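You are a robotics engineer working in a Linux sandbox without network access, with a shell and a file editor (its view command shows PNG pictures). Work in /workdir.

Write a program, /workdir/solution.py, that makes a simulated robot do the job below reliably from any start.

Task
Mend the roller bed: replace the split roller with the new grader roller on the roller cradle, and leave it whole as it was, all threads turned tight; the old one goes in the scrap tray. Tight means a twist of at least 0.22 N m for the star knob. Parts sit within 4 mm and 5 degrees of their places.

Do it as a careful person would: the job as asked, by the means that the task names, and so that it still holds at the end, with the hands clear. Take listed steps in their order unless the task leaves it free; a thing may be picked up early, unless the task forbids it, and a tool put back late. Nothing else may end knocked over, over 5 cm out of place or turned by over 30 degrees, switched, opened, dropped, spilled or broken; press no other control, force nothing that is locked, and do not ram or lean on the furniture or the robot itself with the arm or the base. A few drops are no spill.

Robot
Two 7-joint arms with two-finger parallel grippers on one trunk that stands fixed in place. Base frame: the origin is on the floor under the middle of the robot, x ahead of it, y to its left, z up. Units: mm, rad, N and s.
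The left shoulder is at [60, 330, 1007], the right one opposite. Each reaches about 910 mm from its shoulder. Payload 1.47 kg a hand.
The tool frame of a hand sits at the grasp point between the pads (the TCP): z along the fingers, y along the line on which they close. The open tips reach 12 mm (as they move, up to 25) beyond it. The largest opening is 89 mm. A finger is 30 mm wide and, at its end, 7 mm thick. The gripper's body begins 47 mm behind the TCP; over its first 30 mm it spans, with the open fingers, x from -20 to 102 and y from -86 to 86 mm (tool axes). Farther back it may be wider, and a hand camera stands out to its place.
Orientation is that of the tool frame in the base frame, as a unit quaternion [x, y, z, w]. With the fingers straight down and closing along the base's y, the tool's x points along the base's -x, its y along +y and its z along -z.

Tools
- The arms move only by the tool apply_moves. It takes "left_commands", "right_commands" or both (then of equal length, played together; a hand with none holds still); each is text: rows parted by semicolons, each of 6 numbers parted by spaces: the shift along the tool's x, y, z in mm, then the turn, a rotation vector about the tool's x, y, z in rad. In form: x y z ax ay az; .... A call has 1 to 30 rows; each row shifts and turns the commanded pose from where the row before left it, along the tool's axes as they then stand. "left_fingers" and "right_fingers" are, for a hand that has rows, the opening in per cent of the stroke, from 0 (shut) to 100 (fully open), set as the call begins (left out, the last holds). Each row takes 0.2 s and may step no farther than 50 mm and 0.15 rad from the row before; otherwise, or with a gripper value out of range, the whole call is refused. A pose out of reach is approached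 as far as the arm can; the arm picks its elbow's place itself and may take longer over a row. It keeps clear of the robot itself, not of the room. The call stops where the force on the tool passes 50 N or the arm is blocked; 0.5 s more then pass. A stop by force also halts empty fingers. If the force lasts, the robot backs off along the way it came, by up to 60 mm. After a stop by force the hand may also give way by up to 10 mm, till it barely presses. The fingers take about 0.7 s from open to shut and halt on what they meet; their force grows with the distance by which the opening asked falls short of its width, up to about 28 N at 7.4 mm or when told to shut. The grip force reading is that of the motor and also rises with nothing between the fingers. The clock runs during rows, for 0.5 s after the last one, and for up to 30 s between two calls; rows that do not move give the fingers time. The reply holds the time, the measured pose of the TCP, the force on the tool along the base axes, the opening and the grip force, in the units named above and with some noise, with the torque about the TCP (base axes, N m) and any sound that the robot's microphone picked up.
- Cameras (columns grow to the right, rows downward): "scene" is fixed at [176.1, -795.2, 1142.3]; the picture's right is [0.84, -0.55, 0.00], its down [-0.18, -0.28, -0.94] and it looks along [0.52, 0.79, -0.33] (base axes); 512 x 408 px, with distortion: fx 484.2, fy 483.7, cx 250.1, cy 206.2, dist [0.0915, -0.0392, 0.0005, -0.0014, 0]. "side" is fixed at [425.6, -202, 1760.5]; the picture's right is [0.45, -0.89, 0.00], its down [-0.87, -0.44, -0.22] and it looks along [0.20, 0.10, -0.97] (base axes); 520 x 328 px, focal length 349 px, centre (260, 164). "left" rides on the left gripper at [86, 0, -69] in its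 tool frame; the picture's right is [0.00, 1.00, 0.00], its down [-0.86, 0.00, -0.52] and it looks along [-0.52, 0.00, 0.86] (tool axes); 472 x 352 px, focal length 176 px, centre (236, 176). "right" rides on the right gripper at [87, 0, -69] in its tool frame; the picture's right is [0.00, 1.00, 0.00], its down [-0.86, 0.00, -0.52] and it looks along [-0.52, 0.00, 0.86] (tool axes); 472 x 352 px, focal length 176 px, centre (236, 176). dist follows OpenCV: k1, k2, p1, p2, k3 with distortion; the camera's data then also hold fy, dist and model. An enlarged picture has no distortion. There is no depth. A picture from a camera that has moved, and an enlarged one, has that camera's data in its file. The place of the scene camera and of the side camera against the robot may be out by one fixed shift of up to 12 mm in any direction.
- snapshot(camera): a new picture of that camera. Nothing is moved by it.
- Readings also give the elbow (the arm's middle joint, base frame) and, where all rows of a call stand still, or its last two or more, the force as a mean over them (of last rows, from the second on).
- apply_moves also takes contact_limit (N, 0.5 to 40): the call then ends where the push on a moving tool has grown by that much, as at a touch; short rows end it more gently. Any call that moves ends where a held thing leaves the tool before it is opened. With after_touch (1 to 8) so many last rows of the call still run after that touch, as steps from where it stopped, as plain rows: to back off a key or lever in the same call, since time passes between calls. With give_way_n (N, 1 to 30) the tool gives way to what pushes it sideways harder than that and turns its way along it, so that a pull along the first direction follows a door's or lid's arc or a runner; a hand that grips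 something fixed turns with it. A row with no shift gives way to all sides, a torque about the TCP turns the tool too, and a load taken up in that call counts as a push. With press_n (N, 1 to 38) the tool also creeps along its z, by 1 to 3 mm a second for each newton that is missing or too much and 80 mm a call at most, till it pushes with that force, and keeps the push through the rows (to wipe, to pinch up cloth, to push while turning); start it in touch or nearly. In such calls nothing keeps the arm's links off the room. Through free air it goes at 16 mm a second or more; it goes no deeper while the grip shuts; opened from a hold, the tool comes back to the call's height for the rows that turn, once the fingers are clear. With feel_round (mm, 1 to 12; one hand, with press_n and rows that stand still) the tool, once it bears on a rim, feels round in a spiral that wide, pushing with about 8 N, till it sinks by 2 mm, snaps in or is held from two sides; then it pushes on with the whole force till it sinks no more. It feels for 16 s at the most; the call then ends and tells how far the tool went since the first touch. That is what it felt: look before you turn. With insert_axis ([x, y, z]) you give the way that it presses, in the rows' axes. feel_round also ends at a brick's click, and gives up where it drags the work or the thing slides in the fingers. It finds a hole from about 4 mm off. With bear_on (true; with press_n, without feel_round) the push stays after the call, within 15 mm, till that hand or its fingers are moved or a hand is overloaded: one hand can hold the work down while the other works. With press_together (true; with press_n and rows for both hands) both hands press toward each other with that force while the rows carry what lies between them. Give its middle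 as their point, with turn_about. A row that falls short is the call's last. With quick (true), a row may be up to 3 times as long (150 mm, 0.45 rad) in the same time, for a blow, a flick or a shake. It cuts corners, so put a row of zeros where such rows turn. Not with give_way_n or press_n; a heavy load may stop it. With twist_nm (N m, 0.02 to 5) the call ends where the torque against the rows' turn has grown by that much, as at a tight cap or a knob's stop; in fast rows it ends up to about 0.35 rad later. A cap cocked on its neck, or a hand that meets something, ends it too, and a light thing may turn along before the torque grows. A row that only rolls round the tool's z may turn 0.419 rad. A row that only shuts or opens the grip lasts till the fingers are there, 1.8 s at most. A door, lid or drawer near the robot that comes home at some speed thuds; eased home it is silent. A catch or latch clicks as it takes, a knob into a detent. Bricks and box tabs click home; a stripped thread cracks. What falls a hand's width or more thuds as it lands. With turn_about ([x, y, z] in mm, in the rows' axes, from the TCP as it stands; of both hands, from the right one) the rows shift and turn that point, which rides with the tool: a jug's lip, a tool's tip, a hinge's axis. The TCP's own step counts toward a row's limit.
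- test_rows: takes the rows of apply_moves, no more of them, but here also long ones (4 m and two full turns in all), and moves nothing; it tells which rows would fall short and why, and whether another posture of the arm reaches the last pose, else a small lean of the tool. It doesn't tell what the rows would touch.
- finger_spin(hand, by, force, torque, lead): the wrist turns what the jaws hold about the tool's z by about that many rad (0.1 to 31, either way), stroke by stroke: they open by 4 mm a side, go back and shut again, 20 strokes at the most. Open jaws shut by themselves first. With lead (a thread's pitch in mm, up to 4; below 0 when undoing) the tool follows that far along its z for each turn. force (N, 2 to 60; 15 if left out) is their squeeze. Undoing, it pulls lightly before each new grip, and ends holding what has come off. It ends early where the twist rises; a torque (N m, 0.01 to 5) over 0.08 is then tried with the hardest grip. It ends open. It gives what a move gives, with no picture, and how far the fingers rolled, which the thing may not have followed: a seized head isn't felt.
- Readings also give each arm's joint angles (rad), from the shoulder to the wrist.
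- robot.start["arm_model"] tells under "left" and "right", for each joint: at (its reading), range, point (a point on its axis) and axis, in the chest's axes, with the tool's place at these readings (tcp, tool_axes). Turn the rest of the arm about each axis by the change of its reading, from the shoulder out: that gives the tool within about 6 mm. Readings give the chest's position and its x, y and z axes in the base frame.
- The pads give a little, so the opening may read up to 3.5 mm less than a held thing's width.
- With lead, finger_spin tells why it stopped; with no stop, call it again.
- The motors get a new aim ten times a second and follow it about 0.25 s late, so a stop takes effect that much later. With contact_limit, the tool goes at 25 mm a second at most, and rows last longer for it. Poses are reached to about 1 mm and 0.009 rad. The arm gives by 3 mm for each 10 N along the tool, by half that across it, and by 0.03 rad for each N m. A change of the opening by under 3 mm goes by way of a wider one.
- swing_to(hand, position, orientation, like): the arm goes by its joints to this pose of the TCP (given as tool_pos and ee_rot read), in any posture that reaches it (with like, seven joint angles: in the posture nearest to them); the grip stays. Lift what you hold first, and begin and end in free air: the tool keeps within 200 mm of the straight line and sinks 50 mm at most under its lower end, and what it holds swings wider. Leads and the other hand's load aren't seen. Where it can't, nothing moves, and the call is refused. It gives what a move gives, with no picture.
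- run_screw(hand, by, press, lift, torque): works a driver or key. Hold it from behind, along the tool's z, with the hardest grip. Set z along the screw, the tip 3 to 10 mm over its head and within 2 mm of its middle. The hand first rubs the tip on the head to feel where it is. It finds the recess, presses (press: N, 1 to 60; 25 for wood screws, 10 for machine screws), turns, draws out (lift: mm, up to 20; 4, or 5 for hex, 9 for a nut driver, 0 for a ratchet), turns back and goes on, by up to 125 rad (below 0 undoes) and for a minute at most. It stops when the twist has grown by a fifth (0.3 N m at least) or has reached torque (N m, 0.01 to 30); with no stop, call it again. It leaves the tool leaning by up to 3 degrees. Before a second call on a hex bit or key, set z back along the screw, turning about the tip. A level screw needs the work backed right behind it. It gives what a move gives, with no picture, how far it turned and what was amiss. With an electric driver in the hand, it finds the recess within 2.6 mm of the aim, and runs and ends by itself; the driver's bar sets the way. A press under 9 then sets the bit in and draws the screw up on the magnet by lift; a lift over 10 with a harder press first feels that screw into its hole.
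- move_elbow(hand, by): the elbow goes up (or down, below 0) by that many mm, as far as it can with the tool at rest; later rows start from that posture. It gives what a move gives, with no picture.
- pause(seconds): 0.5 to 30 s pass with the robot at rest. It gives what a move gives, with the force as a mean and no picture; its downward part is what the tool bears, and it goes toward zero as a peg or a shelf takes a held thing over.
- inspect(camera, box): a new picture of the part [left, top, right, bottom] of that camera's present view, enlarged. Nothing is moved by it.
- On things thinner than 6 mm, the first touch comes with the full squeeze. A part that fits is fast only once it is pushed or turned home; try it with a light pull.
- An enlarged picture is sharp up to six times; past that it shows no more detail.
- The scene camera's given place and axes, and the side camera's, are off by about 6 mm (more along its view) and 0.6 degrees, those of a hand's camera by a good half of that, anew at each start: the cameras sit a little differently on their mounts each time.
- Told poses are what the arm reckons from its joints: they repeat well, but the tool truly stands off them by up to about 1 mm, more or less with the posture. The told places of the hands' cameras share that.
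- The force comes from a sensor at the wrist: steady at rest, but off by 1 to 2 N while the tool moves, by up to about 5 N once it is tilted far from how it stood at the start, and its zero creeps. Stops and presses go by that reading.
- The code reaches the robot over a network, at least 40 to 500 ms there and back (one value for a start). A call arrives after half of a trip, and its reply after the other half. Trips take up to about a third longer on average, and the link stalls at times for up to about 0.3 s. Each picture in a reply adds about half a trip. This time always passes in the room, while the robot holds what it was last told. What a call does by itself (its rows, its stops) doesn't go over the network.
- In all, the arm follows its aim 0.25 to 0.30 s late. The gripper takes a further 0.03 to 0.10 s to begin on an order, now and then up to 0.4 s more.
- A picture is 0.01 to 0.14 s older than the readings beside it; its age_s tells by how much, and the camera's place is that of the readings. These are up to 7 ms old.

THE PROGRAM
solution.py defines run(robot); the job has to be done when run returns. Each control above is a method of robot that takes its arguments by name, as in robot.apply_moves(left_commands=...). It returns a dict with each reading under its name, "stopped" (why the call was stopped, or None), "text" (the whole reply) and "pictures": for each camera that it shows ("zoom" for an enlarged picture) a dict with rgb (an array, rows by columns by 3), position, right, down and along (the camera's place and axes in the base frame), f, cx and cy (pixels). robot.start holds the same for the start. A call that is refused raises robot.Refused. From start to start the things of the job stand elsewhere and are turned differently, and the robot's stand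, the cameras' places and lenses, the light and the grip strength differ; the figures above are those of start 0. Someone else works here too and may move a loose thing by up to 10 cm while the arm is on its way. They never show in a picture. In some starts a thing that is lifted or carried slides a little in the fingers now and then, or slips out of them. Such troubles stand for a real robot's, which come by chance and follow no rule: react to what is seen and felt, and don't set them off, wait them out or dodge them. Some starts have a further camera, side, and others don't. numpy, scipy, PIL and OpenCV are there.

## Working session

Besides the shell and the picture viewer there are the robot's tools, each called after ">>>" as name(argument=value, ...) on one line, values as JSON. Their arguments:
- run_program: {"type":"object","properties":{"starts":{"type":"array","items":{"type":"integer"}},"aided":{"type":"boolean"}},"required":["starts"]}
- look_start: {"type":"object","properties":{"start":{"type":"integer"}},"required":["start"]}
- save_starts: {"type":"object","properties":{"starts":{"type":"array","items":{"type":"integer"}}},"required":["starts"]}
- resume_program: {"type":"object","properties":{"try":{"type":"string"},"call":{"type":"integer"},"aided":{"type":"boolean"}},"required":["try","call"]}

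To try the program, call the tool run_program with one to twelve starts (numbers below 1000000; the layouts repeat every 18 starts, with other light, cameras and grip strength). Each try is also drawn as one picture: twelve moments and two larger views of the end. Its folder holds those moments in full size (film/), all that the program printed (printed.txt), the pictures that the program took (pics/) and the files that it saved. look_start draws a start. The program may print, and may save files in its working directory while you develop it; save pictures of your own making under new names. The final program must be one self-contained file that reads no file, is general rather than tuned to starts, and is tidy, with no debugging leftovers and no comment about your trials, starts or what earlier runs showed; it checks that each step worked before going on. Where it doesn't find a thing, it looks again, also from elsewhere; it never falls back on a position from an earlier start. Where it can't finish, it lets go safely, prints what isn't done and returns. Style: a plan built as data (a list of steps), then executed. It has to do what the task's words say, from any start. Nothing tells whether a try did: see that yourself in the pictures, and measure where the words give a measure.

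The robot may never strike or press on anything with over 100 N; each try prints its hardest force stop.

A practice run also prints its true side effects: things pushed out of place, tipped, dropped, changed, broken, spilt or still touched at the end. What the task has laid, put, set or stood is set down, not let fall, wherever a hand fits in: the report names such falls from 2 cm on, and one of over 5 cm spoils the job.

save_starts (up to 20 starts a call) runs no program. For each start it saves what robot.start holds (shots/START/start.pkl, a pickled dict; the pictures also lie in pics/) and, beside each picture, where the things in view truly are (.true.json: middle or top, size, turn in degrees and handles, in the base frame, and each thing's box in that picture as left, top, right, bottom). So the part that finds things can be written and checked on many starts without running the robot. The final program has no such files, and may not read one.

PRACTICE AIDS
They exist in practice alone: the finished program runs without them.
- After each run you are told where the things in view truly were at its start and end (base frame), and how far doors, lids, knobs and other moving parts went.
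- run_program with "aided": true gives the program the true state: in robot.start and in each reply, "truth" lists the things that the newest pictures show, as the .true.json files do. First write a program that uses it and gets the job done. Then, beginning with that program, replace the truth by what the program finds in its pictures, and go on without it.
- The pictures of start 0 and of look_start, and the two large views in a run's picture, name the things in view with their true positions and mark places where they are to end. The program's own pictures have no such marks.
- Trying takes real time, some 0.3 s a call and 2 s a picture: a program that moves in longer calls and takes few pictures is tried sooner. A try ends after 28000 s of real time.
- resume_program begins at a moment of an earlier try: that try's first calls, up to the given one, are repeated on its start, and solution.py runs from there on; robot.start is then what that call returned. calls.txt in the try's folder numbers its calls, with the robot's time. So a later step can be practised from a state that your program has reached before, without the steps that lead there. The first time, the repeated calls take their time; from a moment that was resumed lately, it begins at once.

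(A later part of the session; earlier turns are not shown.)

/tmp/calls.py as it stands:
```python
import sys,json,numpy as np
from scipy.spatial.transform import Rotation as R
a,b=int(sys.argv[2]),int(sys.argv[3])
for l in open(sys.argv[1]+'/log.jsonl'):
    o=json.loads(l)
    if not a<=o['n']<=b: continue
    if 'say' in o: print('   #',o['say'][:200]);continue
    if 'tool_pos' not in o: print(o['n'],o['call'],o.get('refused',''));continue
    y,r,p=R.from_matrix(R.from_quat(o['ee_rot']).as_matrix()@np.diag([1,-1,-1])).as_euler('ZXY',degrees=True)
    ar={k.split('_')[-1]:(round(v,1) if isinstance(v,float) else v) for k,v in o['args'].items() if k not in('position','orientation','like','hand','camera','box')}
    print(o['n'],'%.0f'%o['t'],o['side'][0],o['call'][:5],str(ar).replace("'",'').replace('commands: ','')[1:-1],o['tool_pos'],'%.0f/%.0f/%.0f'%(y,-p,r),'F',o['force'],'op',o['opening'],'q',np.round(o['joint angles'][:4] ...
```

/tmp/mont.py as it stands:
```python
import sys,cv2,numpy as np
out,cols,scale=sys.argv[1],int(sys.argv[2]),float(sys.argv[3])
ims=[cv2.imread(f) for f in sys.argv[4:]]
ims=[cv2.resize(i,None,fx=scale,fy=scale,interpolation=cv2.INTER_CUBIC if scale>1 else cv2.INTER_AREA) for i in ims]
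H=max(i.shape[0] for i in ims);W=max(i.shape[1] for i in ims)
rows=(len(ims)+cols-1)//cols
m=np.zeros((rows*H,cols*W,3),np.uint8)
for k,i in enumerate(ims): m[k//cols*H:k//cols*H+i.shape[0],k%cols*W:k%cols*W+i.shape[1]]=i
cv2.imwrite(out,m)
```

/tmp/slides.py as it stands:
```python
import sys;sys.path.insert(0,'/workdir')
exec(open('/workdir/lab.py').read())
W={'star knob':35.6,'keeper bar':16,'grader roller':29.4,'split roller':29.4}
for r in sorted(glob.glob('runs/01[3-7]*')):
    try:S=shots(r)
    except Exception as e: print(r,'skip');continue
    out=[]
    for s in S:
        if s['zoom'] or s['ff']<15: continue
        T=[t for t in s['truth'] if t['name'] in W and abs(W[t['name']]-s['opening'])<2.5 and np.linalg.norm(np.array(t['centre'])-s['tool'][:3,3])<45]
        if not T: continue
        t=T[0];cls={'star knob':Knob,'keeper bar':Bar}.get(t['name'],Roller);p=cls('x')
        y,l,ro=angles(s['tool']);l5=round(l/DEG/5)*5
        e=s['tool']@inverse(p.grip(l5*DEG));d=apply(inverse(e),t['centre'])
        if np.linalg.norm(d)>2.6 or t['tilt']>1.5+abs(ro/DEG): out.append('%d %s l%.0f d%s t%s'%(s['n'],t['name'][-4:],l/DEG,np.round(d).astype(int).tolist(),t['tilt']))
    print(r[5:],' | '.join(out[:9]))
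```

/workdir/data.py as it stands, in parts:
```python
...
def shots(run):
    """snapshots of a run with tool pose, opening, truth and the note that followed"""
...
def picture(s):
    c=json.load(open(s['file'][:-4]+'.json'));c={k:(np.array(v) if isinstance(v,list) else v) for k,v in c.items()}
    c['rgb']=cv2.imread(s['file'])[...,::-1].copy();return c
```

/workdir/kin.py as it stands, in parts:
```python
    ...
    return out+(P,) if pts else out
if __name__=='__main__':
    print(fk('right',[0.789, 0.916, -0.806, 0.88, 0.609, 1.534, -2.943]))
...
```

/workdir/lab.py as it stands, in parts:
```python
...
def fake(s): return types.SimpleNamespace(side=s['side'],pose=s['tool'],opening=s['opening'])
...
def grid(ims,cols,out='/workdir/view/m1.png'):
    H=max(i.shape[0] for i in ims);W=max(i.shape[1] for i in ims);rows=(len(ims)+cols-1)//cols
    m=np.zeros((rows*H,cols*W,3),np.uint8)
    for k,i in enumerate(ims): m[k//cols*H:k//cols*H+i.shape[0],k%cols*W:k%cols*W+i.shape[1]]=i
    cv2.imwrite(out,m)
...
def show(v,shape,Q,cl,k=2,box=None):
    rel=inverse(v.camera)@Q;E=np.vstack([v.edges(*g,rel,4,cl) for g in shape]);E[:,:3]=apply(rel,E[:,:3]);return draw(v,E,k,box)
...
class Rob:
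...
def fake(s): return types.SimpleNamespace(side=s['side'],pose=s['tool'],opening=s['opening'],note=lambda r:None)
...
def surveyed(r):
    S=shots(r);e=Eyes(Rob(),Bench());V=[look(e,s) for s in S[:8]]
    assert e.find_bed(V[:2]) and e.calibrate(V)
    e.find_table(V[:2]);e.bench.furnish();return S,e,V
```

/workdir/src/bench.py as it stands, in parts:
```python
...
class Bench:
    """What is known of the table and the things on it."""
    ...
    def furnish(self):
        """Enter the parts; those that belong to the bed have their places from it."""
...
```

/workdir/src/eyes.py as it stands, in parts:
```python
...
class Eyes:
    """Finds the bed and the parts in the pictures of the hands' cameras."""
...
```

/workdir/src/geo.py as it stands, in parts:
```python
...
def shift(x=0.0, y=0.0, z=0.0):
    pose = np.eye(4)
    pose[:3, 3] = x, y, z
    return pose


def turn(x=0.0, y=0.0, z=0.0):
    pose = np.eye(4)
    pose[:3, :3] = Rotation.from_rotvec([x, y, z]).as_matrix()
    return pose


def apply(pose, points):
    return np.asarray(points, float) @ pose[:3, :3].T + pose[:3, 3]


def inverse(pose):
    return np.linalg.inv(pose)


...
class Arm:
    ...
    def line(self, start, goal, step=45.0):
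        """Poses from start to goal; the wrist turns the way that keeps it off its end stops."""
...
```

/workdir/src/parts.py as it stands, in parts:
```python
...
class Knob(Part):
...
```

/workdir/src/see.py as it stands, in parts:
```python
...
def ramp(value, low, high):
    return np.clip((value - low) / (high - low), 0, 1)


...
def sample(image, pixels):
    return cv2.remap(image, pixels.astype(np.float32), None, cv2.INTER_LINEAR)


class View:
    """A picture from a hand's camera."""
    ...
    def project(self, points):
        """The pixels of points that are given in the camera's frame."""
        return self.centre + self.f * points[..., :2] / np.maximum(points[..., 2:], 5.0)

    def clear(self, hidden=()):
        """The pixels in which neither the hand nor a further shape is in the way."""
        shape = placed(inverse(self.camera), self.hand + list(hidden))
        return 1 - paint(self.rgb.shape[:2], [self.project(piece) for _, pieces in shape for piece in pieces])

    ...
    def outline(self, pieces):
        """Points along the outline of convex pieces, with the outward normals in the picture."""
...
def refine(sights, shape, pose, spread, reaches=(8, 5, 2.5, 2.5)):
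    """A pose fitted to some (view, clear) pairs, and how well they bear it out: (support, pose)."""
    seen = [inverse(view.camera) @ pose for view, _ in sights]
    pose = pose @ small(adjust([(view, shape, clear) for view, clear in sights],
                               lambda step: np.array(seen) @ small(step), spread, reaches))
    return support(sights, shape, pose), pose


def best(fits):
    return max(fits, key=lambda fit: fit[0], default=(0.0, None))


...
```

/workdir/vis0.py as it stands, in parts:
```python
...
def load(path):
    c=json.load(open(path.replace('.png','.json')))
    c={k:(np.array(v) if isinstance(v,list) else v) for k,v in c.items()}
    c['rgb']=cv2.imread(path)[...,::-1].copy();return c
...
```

```bash
cd /workdir && python - <<'E'
from data import *
import os
S=shots('runs/017_start9');f=[]
for s in S:
    if 920<s['n']<950:
        print(s['n'],s['file'],np.round(s['tool'][:3,3],1),s['opening'],s['ff'],[(t['centre'],t['tilt']) for t in s['truth'] if t['name']=='split roller']);f.append(s['file'])
os.system('python /tmp/mont.py view/m1.png 3 1.2 '+' '.join(f))
E
python /tmp/calls.py runs/017_start9 934 955 | cut -c1-230; sed -i 's/out\[:9\]/[o for o in out if int(o.split("[")[1].split(",")[2].split("]")[0])<-3]/; s/01\[3-7\]/01[5-7]/' /tmp/slides.py; python /tmp/slides.py
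```

```text
924 runs/017_start9/pics/986_right.png [ 671.8 -453.8  837.6] 46.0 0.1 [([671.0, -454.0, 765.0], 11)]
931 runs/017_start9/pics/993_right.png [ 669.3 -290.   820.1] 29.2 28.4 [([669.0, -290.0, 795.0], 9)]
934 runs/017_start9/pics/996_right.png [ 668.6 -454.6  793.5] 29.6 28.0 [([668.0, -454.0, 768.0], 9)]
937 runs/017_start9/pics/999_right.png [ 669.4 -453.9  815.3] 29.6 27.9 [([670.0, -454.0, 790.0], 9)]
944 runs/017_start9/pics/1007_right.png [ 589.7 -290.1  950.1] 88.8 0.1 [([670.0, -453.0, 765.0], 11)]
947 runs/017_start9/pics/1010_right.png [618.3 -64.2 899.1] 88.8 0.1 [([670.0, -453.0, 765.0], 11)]
934 snapshot 
   # in hand split roller 0.65 [-0.72, -0.02, -23.02] 0.6
935 1529 r apply 3 [669.4, -453.9, 815.3] -0/1/-0 F [0.0, 0.9, -1.8] op 29.6 q [-0.2, 0.7, -0.0, 1.6]   
936 pause 
937 snapshot 
   # in hand split roller 0.7 [-0.03, -0.11, -0.17] 0.1
938 1534 r apply limit: 4, 14 [669.5, -454.2, 790.3] -0/1/-0 F [0.4, 0.5, -0.9] op 29.6 q [-0.2, 0.7, -0.0, 1.6] stopped in row 13 (right hand): the force on the tool changed by as mu  
939 1535 r apply fingers: 49.5, 2 [669.6, -454.1, 790.4] -0/1/-0 F [0.6, 0.9, 0.2] op 44.0 q [-0.2, 0.7, -0.0, 1.6]   
940 1536 r apply 5 [669.8, -454.4, 815.2] -0/1/-0 F [0.2, 0.6, -0.4] op 44.0 q [-0.2, 0.7, -0.0, 1.5]   
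941 1538 r apply 3 [670.0, -454.4, 843.4] -0/1/-0 F [-0.2, 0.9, 0.2] op 44.0 q [-0.2, 0.6, -0.0, 1.5]   
942 1540 r apply fingers: 100.0, 9 [589.7, -290.1, 950.1] -0/30/0 F [0.2, 0.8, 0.0] op 88.8 q [0.0, -0.0, 0.1, 2.4]   
943 pause 
944 snapshot 
   # find scrap tray 1 0.68 [669.27, -214.47, 759.71] [0.0, 0.0, 1.0] -0.07
945 1544 r apply fingers: 100.0, 9 [618.3, -64.2, 899.1] 0/30/-0 F [0.0, 0.8, 0.2] op 88.8 q [0.4, 0.3, 0.1, 2.0]   
946 pause 
947 snapshot 
948 1548 r apply fingers: 100.0, 8 [499.2, -214.3, 899.5] 0/30/-0 F [0.1, 0.5, -0.3] op 88.8 q [0.2, -0.2, 0.0, 2.6]   
949 pause 
950 snapshot 
951 1552 r apply fingers: 100.0, 8 [617.9, -365.8, 899.1] -0/30/0 F [0.0, 1.0, 0.0] op 88.8 q [0.1, 0.1, -0.2, 2.3]   
952 pause 
953 snapshot 
   # find scrap tray 3 0.61 [669.14, -214.29, 759.71] [0.0, 0.0, 1.0] 0.12
   # SETBACK the scrap tray is not where it was
954 1554 r apply 3 [617.2, -365.3, 940.0] -0/30/0 F [0.3, 0.6, 0.5] op 88.8 q [0.2, 0.1, -0.2, 2.3]   
955 1556 r swing  [520.1, -560.2, 1010.0] -26/0/-0 F [0.2, 1.2, 0.1] op 88.8 q [-0.2, 0.1, -0.3, 1.8]   
015_start0 159 knob l35 d[0, 0, -4] t1 | 166 knob l36 d[0, 0, -5] t2
015_start19 170 knob l35 d[-2, 0, -4] t1 | 304  bar l35 d[0, 0, -4] t1
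016_start0 
016_start1 101 knob l-30 d[-8, 0, -15] t2
016_start12 159  bar l-18 d[25, -1, -8] t1
017_start13 
017_start3 132 knob l-22 d[-15, 1, -11] t1 | 430 ller l0 d[0, -1, -8] t12 | 434 ller l-0 d[1, 0, -8] t11 | 437 ller l1 d[0, 0, -9] t11 | 782 ller l-0 d[0, 0, -4] t11 | 785 ller l1 d[1, 0, -4] t11 | 833 ller l-0 d[0, -1, -4] t11
017_start4 624 ller l-0 d[0, 0, -6] t11 | 627 ller l0 d[0, 0, -5] t11 | 630 ller l1 d[0, 0, -5] t11
017_start6 
017_start8 
017_start9 561 ller l0 d[0, 1, -7] t11 | 564 ller l0 d[0, 0, -7] t11 | 839 ller l-0 d[0, 1, -6] t11 | 842 ller l1 d[0, 0, -5] t11 | 888 ller l-0 d[-1, -1, -4] t11 | 931 ller l-0 d[0, 0, -23] t9 | 934 ller l0 d[-1, 1, -23] t9 | 937 ller l1 d[0, 0, -23] t9
```

View /workdir/view/m1.png

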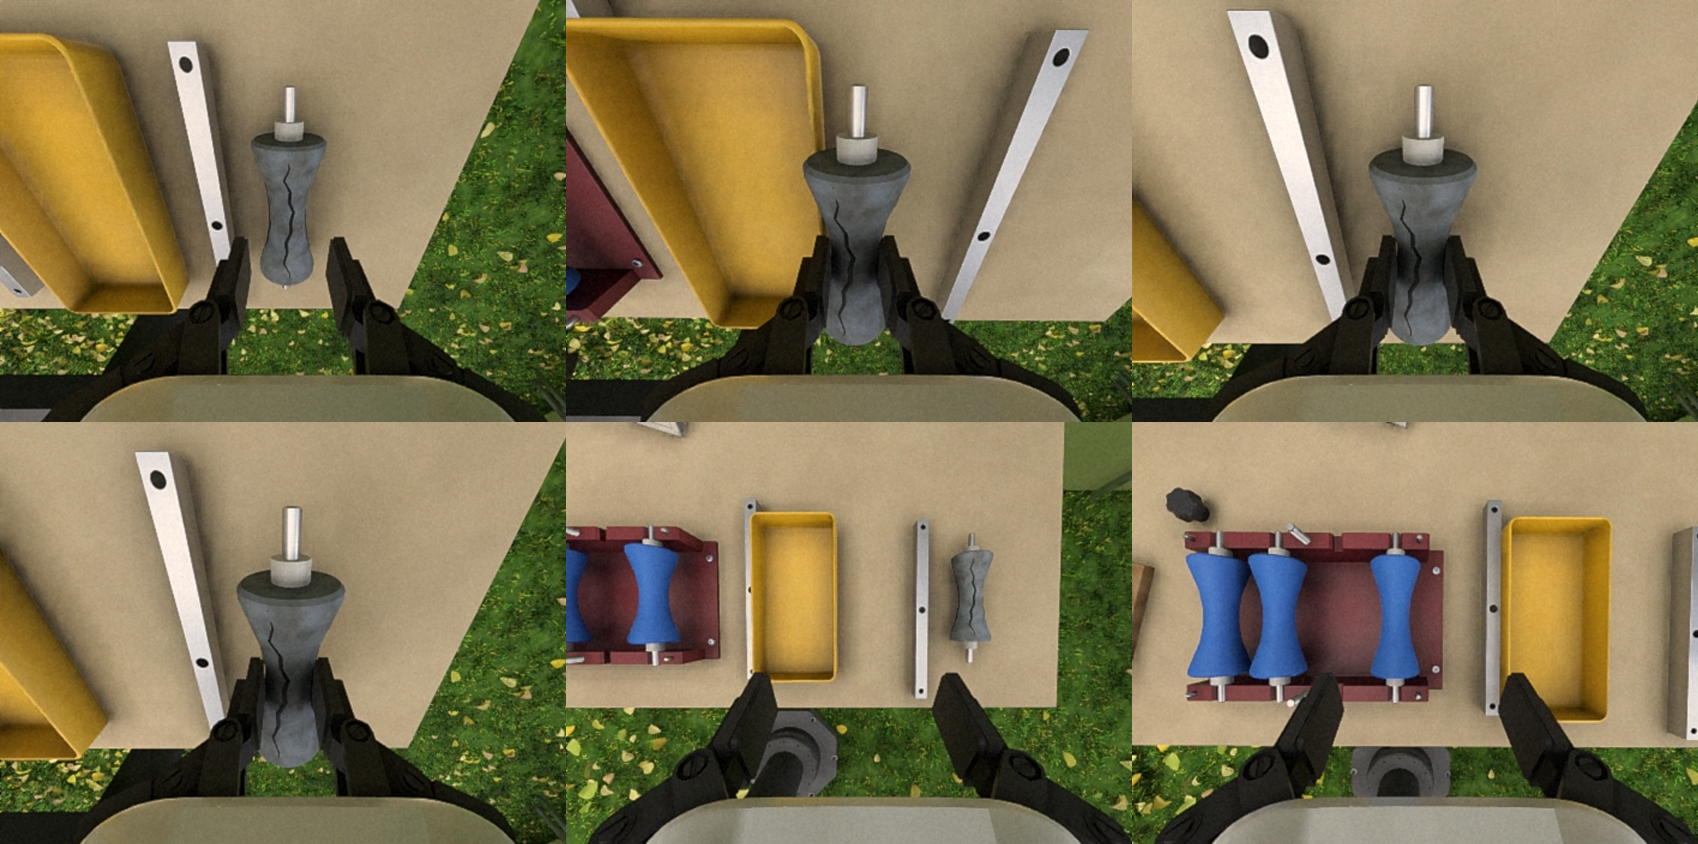

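```bash
cd /workdir && sed -i "s/\[:4\],1)/[:7],1)/" /tmp/calls.py && python /tmp/calls.py runs/017_start4 27 44 | cut -c1-190; python /tmp/calls.py runs/017_start3 119 137 | cut -c1-190; python - <<'E'
import pickle
s=pickle.load(open('/workdir/shots/0/start.pkl','rb'));print(s['arm_model']['left']['range'])
E
grep -c "joint 7" runs/01[4-7]*/log.jsonl | tr '\n' ' '
```

```text
27 snapshot 
   # bed [669.89, 50.18, 739.3] -0.12 -30.0 190.41
   # find new roller 2 0.79 [701.74, 321.05, 784.63] [-0.0, 0.01, 1.0] 153.05
   # find scrap tray 2 0.59 [670.17, -293.33, 759.3] [0.0, 0.0, 1.0] -0.03
   # STEP unscrew the near star knob
28 60 r apply 3 [651.5, 1.0, 939.2] 70/30/-0 F [-0.5, 0.0, -0.1] op 88.8 q [-0.3, 0.7, 1.0, 1.6, -0.3, 0.7, -0.6]   
29 63 r swing  [519.5, -560.7, 1010.0] -26/-0/-0 F [0.0, 0.0, -0.1] op 88.8 q [-0.3, 0.1, -0.2, 1.8, 0.0, 1.3, -0.0]   
30 69 l apply fingers: 51.8, 27 [592.8, 50.1, 905.0] -167/0/-0 F [0.3, -0.1, 0.3] op 46.1 q [0.2, 0.5, 0.4, 1.5, -0.2, 1.1, -2.3]   
31 71 l apply 30 [593.7, 52.5, 907.5] 120/-0/-0 F [0.9, 0.1, -0.1] op 46.1 q [-0.4, 1.5, 1.8, 1.5, -1.5, 1.8, -3.1]   ['left hand out of reach, approached as far as the arm can: row 11 (row 
32 72 l apply 20 [592.3, 51.3, 906.7] 120/-0/-0 F [0.1, -0.2, 0.3] op 46.1 q [-0.4, 1.5, 1.8, 1.5, -1.5, 1.8, -3.1]   ['left hand out of reach, approached as far as the arm can: row 1 (row 1
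33 pause 
34 snapshot 
   # register 0.87 [-0.37, 0.58, -0.88] [0.0, 0.0, 0.0]
35 76 l apply 11 [592.3, 49.7, 865.3] -167/-0/0 F [0.5, -0.6, 0.4] op 46.1 q [-0.4, 1.5, 1.8, 1.5, -1.5, 1.8, -1.8]   
36 80 l apply limit: 6, 13 [592.2, 49.9, 836.2] -168/-0/-0 F [-0.1, -0.5, 0.6] op 46.1 q [-0.4, 1.5, 1.7, 1.5, -1.5, 1.7, -1.8]   
37 81 l apply fingers: 0.0, 2 [592.2, 49.9, 836.3] -168/-0/-0 F [0.1, -0.3, 0.2] op 35.3 q [-0.4, 1.5, 1.7, 1.5, -1.5, 1.7, -1.8]   
38 86 l apply quick: True, 18 [592.2, 49.6, 836.7] 112/-0/0 F [2.0, -0.9, 0.2] op 35.3 q [-0.4, 1.1, 1.3, 1.6, -1.1, 1.3, 3.0]   
39 89 l apply quick: True, fingers: 51.8, 14 [592.4, 49.0, 838.1] -168/-0/0 F [0.0, -0.6, 0.4] op 46.1 q [-0.4, 1.4, 1.6, 1.5, -1.4, 1.6, -1.8]   
40 90 l move_ by: 80 [592.8, 50.2, 838.1] -168/-0/0 F [0.3, -0.4, 0.1] op 46.1 q [-0.4, 1.0, 1.2, 1.6, -1.0, 1.3, -1.9]   
41 91 l apply fingers: 0.0, 1 [592.4, 50.0, 838.4] -168/-0/0 F [-0.1, -0.1, 0.4] op 35.5 q [-0.4, 1.0, 1.2, 1.6, -1.0, 1.3, -1.9]   
42 96 l apply quick: True, 18 [592.2, 49.8, 839.2] 113/-0/0 F [-3.0, 2.5, -0.1] op 35.5 q [0.1, 0.6, 0.5, 1.6, -0.3, 1.0, 2.6]   
43 100 l apply quick: True, fingers: 51.8, 14 [592.8, 49.1, 840.0] -168/-0/-0 F [0.4, -0.6, 0.3] op 46.1 q [-0.3, 1.0, 1.2, 1.6, -1.0, 1.3, -1.9]   
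44 101 l move_ by: 80 [593.1, 49.7, 839.5] -168/-0/-0 F [0.1, -0.7, -0.4] op 46.1 q [0.1, 0.6, 0.4, 1.6, -0.3, 1.0, -2.3]   
119 inspect 
   # find near knob 3 0.66 [613.97, -443.38, 759.15] [-1.0, 0.01, 0.02] 101.26
   # rescue right [-0.68, 67.0, 4.18] grip [0.0, -22.12, 0.0] [16.4, 0.0, 17.14] False
120 242 r apply fingers: 52.5, 7 [598.2, -442.8, 824.9] -1/67/4 F [0.0, 0.2, -0.1] op 47.3 q [-0.2, 0.3, -0.1, 2.4, 2.7, 0.8, -2.8]   
121 243 r apply 3 [596.9, -445.6, 803.1] -0/67/4 F [0.1, 0.3, 0.1] op 47.3 q [-0.2, 0.4, -0.1, 2.4, 2.7, 0.8, -2.9]   
122 244 r apply 2 [597.6, -444.4, 801.9] -1/67/5 F [0.0, 0.4, -0.2] op 47.3 q [-0.2, 0.4, -0.1, 2.4, 2.7, 0.8, -2.9]   
123 246 r apply 2 [598.2, -445.1, 803.2] -1/67/4 F [0.0, 0.4, -0.2] op 47.3 q [-0.2, 0.4, -0.1, 2.4, 2.7, 0.8, -2.9]   
124 249 r apply limit: 6, 13 [597.4, -443.0, 775.1] -0/67/4 F [0.4, -0.1, 0.0] op 47.3 q [-0.2, 0.5, -0.1, 2.4, 2.7, 0.9, -2.9]   
125 250 r apply fingers: 0.0, 2 [597.4, -443.0, 775.1] -0/67/4 F [0.4, 0.1, -0.1] op 35.9 q [-0.2, 0.5, -0.1, 2.4, 2.7, 0.9, -2.9]   
126 252 r apply limit: 16, 6 [597.5, -442.9, 795.5] -0/67/4 F [0.2, -0.1, 0.0] op 35.9 q [-0.2, 0.4, -0.1, 2.4, 2.7, 0.9, -2.9]   
127 253 r apply 2 [597.3, -442.9, 806.0] -0/67/4 F [0.0, 0.0, -0.2] op 35.9 q [-0.2, 0.4, -0.1, 2.4, 2.7, 0.8, -2.9]   
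128 258 r apply 16 [611.7, -396.0, 802.0] -60/-22/-0 F [-0.1, -0.3, -0.1] op 35.9 q [0.4, 0.9, -0.9, 1.5, 0.9, 1.5, 0.3]   
129 264 r apply 30 [612.2, -395.9, 796.7] 136/-22/0 F [-0.1, 0.1, -0.3] op 35.9 q [1.2, 1.4, -1.4, 2.1, 1.5, 1.0, 3.1]   ['right hand out of reach, approached as far as the arm can: row 23 (
130 265 r apply 20 [611.9, -396.3, 796.6] 136/-22/0 F [-0.2, -0.1, -0.3] op 35.9 q [1.2, 1.4, -1.4, 2.1, 1.5, 1.0, 3.1]   ['right hand out of reach, approached as far as the arm can: row 1 (
131 pause 
132 snapshot 
133 inspect 
   # in hand near knob 0.53 [0.75, 0.18, -1.57] -1.11
134 272 r apply 23 [612.1, -396.2, 792.1] -60/-23/-0 F [0.1, 0.0, -0.2] op 35.9 q [0.5, 1.2, -1.3, 1.4, 1.3, 1.8, 0.2]   
135 273 r apply 2 [611.3, -395.4, 791.0] -60/-23/-0 F [0.0, -0.2, -0.2] op 35.9 q [0.5, 1.2, -1.3, 1.5, 1.3, 1.8, 0.2]   
136 276 r apply limit: 4, 12 [611.8, -395.9, 771.8] -60/-23/-0 F [0.0, -0.2, 0.4] op 35.9 q [0.5, 1.2, -1.3, 1.5, 1.3, 1.7, 0.2] stopped in row 11 (right hand): the force on the tool changed
137 277 r apply fingers: 54.1, 2 [611.8, -395.8, 771.8] -60/-23/-0 F [0.1, -0.1, -0.1] op 48.4 q [0.5, 1.2, -1.3, 1.5, 1.3, 1.7, 0.2]   
[[-3.05433, 3.05433], [-2.02458, 2.05949], [-3.05433, 3.05433], [-0.05236, 3.15905], [-3.05433, 3.05433], [-1.65806, 3.10669], [-3.05433, 3.05433]]
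runs/014_start19/log.jsonl:0 runs/014_start20/log.jsonl:2 runs/014_start21/log.jsonl:2 runs/014_start22/log.jsonl:0 runs/014_start24/log.jsonl:2 runs/014_start26/log.jsonl:0 runs/014_start27/log.jsonl:0 runs/014_start28/log.jsonl:0 runs/014_start30/log.jsonl:0 runs/014_start31/log.jsonl:0 runs/014_start33/log.jsonl:0 runs/014_start35/log.jsonl:0 runs/015_start0/log.jsonl:0 runs/015_start19/log.jsonl:2 runs/016_start0/log.jsonl:0 runs/016_start1/log.jsonl:0 runs/016_start12/log.jsonl:0 runs/017_start13/log.jsonl:0 runs/017_start3/log.jsonl:2 runs/017_start4/log.jsonl:2 runs/017_start6/log.jsonl:2 runs/017_start8/log.jsonl:0 runs/017_start9/log.jsonl:0 
```

```bash
cd /workdir && cat > /tmp/k1.py <<'E'
exec(open('/workdir/lab.py').read())
import pickle
C=pickle.load(open('/tmp/cal.pkl','rb')) if os.path.exists('/tmp/cal.pkl') else {}
def cal(r):
    S=shots(r)
    e=Eyes(Rob(),Bench())
    if r not in C:
        S,e,V=surveyed(r);b=e.bench
        C[r]=(e.gains,e.mounts,b.bed,b.slot,b.table,b.back);pickle.dump(C,open('/tmp/cal.pkl','wb'))
    b=e.bench;e.gains,e.mounts,b.bed,b.slot,b.table,b.back=C[r];b.furnish()
    return S,e
def zlook(e,s): return View(picture(s),fake(s),e.gains[s['side']],e.mounts[s['side']])
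if __name__=='__main__':
    ims=[]
    for r in ('runs/017_start6','runs/017_start9','runs/017_start13'):
        S,e=cal(r)
        for s in S:
            for t in s['says']:
                if t.startswith('confirm') and 'knob' in t:
                    w=t.split();p=np.array(json.loads(t[t.index('['):t.index(']')+1]));v=zlook(e,s);k=Knob('k')
                    sh,pose=best(refine([(v,v.clear())],k.shape,shift(*p)@turn(z=sp),(8,8,.5,.01,.01,.2)) for sp in k.spins)
                    c=v.project(apply(inverse(v.camera),p)).astype(int)
                    im=show(v,k.shape,pose,v.clear(),5,(c[0]-32,c[1]-32,c[0]+32,c[1]+32));cv2.putText(im,'%.2f'%sh,(3,20),0,.7,(0,0,255),2);ims.append(im)
    grid(ims,5)
E
python /tmp/k1.py
```

```text
(no output)
```

View /workdir/view/m1.png

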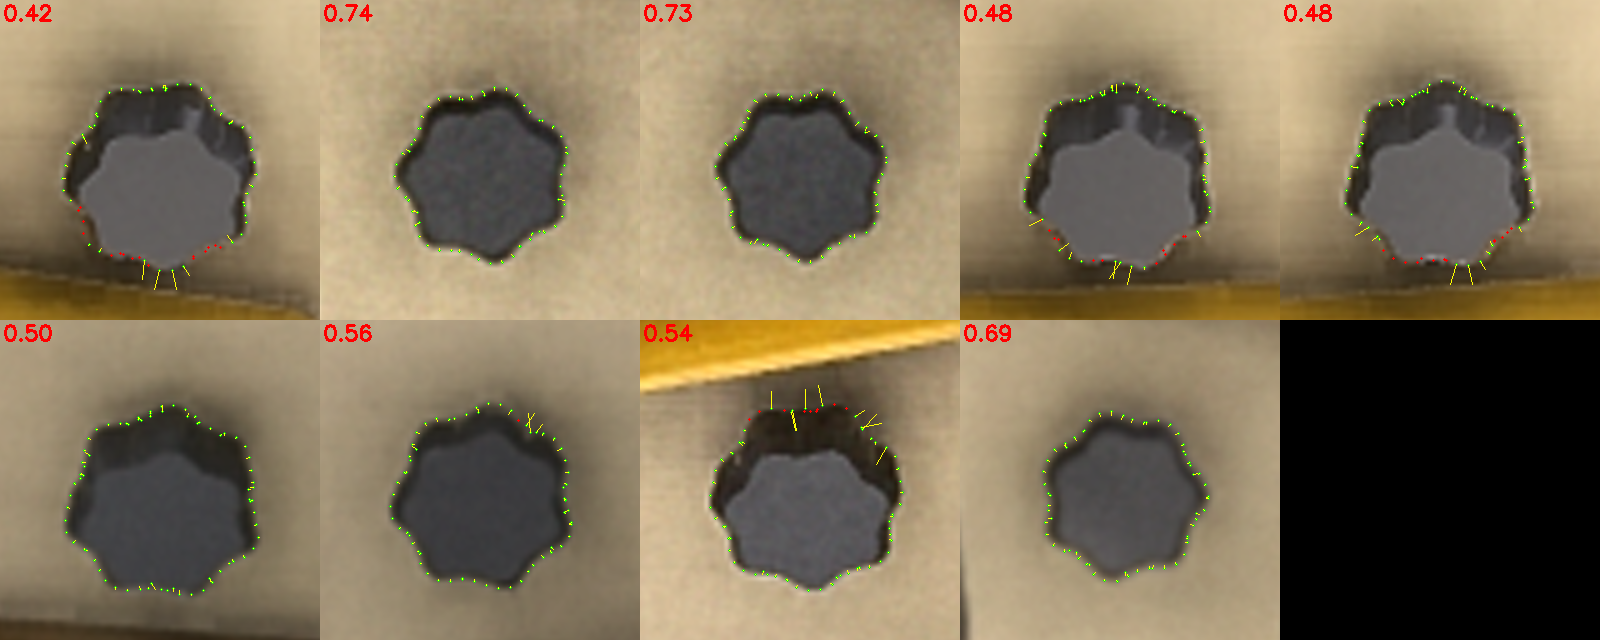

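```bash
cd /workdir && cat > /tmp/k2.py <<'E'
exec(open('/tmp/k1.py').read().split("if __name__")[0])
D=[]
for r in sorted(glob.glob('runs/01[567]*')):
    S,e=cal(r)
    for i,s in enumerate(S):
        for t in s['says']:
            k=Knob('k')
            if t.startswith('confirm') and 'knob' in t:
                p=np.array(json.loads(t[t.index('['):t.index(']')+1]));v=zlook(e,s)
                sh,pose=best(refine([(v,v.clear())],k.shape,shift(*p)@turn(z=sp),(8,8,.5,.01,.01,.2)) for sp in k.spins)
                if sh>.35: D.append(('confirm',r,[s],pose))
            if t.startswith('find') and 'knob 3' in t and s['zoom']:
                a=t.index('[');p=np.array(json.loads(t[a:t.index(']')+1]));a=t.index('[',a+1);z=np.array(json.loads(t[a:t.index(']',a)+1]));z/=np.linalg.norm(z)
                T=[x for x in s['truth'] if x['name']=='star knob' and np.linalg.norm(x['centre']-p)<6]
                ss=[S[i-4],S[i-2],s];V=[zlook(e,q) for q in ss];si=[(v,v.clear()) for v in V]
                P=shift(*p);P[:3,:3]=Rotation.align_vectors([z],[[0,0,1]])[0].as_matrix()
                sh,pose=best(refine(si,k.shape,P@turn(z=sp),(3,3,3,.05,.05,.3)) for sp in k.spins)
                D.append(('find' if T else 'false',r,ss,pose));print(r,s['n'],t[:60],D[-1][0],'%.2f'%sh,np.round(apply(inverse(e.bench.bed),p)))
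pickle.dump(D,open('/tmp/knobs.pkl','wb'))
I=[];O=[]
for kind,r,ss,pose in D:
    if kind=='false': continue
    S,e=None,None
    g,m=C[r][0],C[r][1]
    for s in ss:
        v=View(picture(s),fake(s),g[s['side']],m[s['side']]);rel=inverse(v.camera)@pose
        pts,n=v.outline([apply(rel,q) for q in Knob.shape[0][1]]);px=v.project(pts)
        if len(px): I.append(sample(v.rgb,(px-2*n)[None])[0]);O.append(sample(v.rgb,(px+2*n)[None])[0])
def feats(c):
    r,g,b=c.T+6;return (r-b)/(r+b),(r-g)/(r+g),(r+g+b)/580
I,O=np.vstack(I),np.vstack(O)
im=np.full((600,1400,3),255,np.uint8)
for c,col in((O,(0,0,255)),(I,(255,0,0))):
    w,ro,l=feats(c)
    for a,b,L in zip(w,ro,l):
        cv2.circle(im,(int(350+a*800),int(590-L*500)),1,col,-1);cv2.circle(im,(int(1050+b*1000),int(590-L*500)),1,col,-1)
for x in np.arange(-.4,.41,.1): cv2.line(im,(int(350+x*800),0),(int(350+x*800),600),(200,200,200),1)
for x in np.arange(-.3,.31,.1): cv2.line(im,(int(1050+x*1000),0),(int(1050+x*1000),600),(200,200,200),1)
for y in np.arange(0,1.2,.2): cv2.line(im,(0,int(590-y*500)),(1400,int(590-y*500)),(200,200,200),1)
cv2.imwrite('view/m1.png',im)
E
time python /tmp/k2.py
```

```text
runs/016_start0 88 find near knob 3 0.45 [753.1, -47.18, 788.83] [-0.99, -0.0,  false 0.35 [83.  3. 49.]
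runs/016_start1 88 find near knob 3 0.51 [588.67, 236.0, 756.09] [-0.78, 0.36,  find 0.52 [-82. 186.  16.]
runs/016_start1 138 find near knob 3 0.33 [671.1, -13.1, 789.01] [0.14, 0.61, -0 find 0.33 [  1. -63.  49.]
runs/016_start1 156 find near knob 3 0.31 [670.98, -13.42, 788.88] [0.16, 0.6, - find 0.30 [  1. -64.  49.]
runs/016_start1 171 find near knob 3 0.36 [612.59, 34.14, 790.76] [-1.0, 0.01, 0 false 0.39 [-58. -16.  51.]
runs/016_start12 84 find near knob 3 0.44 [670.05, -7.17, 787.11] [-0.3, -0.38,  find 0.44 [  0. -58.  47.]
runs/017_start3 88 find near knob 3 0.46 [598.0, -205.13, 763.43] [0.01, 0.03,  false 0.44 [ -71. -254.   23.]
runs/017_start3 119 find near knob 3 0.66 [613.97, -443.38, 759.15] [-1.0, 0.01, find 0.65 [ -55. -492.   19.]
runs/017_start6 102 find near knob 3 0.49 [605.39, -381.58, 751.47] [0.0, 0.0, 1 find 0.45 [ -65. -432.   11.]
runs/017_start6 487 find near knob 3 0.42 [605.43, -381.32, 751.51] [-0.02, -0.0 find 0.42 [ -65. -431.   11.]
real	0m41.973s
user	0m46.247s
sys	0m0.180s
```

View /workdir/view/m1.png

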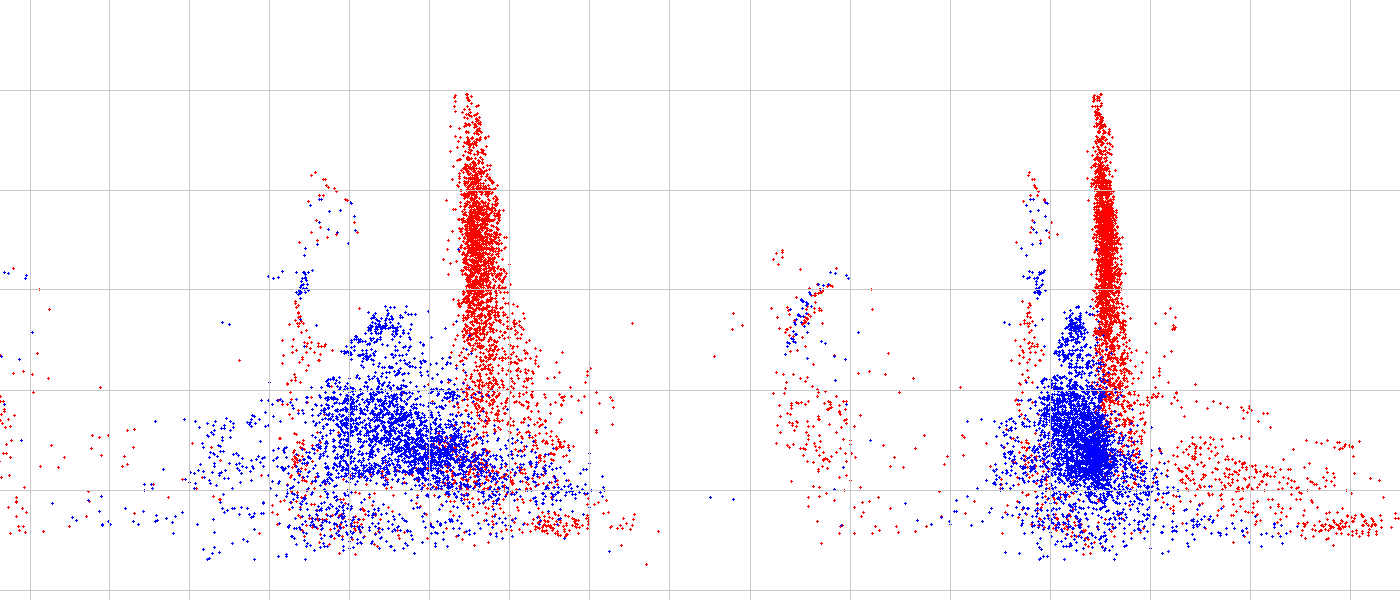

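```bash
cd /workdir && cat > /tmp/k3.py <<'E'
exec(open('/tmp/k1.py').read().split("if __name__")[0])
D=pickle.load(open('/tmp/knobs.pkl','rb'))
for kind,r,ss,pose in D:
    if kind=='false' and '017' in r: print([(t['centre'],t['tilt']) for t in ss[-1]['truth'] if t['name']=='star knob'],pose[:3,3])
old=likeness
def mk(f):
    def lk(rgb,colour):
        if colour!='dark': return old(rgb,colour)
        red, green, blue = np.moveaxis(rgb, -1, 0) + 6
        return f((red - blue) / (red + blue), (red - green) / (red + green), (red + green + blue) / 580)
    return lk
F={'old':lambda w,r,l:ramp(l,.9,.35)*ramp(abs(w),.35,.2)*ramp(abs(r),.2,.1),
'a':lambda w,r,l:ramp(l+2*np.maximum(w,0),.95,.55)*ramp(w,-.35,-.2)*ramp(abs(r),.2,.1),
'b':lambda w,r,l:ramp(l+2*np.maximum(w,0),.9,.6)*ramp(w,-.35,-.2)*ramp(abs(r),.17,.08),
'c':lambda w,r,l:ramp(l+1.5*abs(w),.85,.55)*ramp(abs(r),.17,.08),
'd':lambda w,r,l:ramp(l+2*abs(w),.9,.6)*ramp(abs(r),.17,.08),
'e':lambda w,r,l:ramp(l+2*abs(w),.85,.6)*ramp(abs(r),.15,.08),
}
V=[[View(picture(s),fake(s),C[r][0][s['side']],C[r][1][s['side']]) for s in ss] for _,r,ss,_ in D]
for name,f in F.items():
    likeness=mk(f);out={}
    for (kind,r,ss,pose),vs in zip(D,V):
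        out.setdefault(kind,[]).append(refine([(v,v.clear()) for v in vs],Knob.shape,pose,(3,3,1,.02,.02,.1),(2.5,2.5))[0])
    print(name,'conf',np.percentile(out['confirm'],[0,10,50,90]),'find',np.array(out['find']),'false',np.array(out['false']))
E
time python /tmp/k3.py
```

```text
[([599.0, -203.0, 752.0], 0), ([748.0, 50.0, 822.0], 0)] [ 598.72 -203.76  763.16]
old conf [0.41 0.48 0.63 0.74] find [0.52 0.33 0.29 0.44 0.65 0.45 0.42] false [0.35 0.39 0.44]
a conf [0.61 0.68 0.77 0.79] find [0.67 0.31 0.27 0.43 0.76 0.69 0.72] false [0.36 0.4  0.63]
b conf [0.61 0.71 0.77 0.79] find [0.66 0.31 0.27 0.44 0.75 0.7  0.73] false [0.35 0.38 0.62]
c conf [0.63 0.65 0.76 0.79] find [0.64 0.33 0.29 0.44 0.74 0.69 0.69] false [0.35 0.38 0.6 ]
d conf [0.61 0.71 0.77 0.79] find [0.66 0.33 0.29 0.44 0.75 0.7  0.73] false [0.35 0.38 0.62]
e conf [0.61 0.72 0.77 0.79] find [0.67 0.32 0.28 0.43 0.76 0.7  0.74] false [0.34 0.36 0.63]
real	0m2.001s
user	0m2.115s
sys	0m0.070s
```

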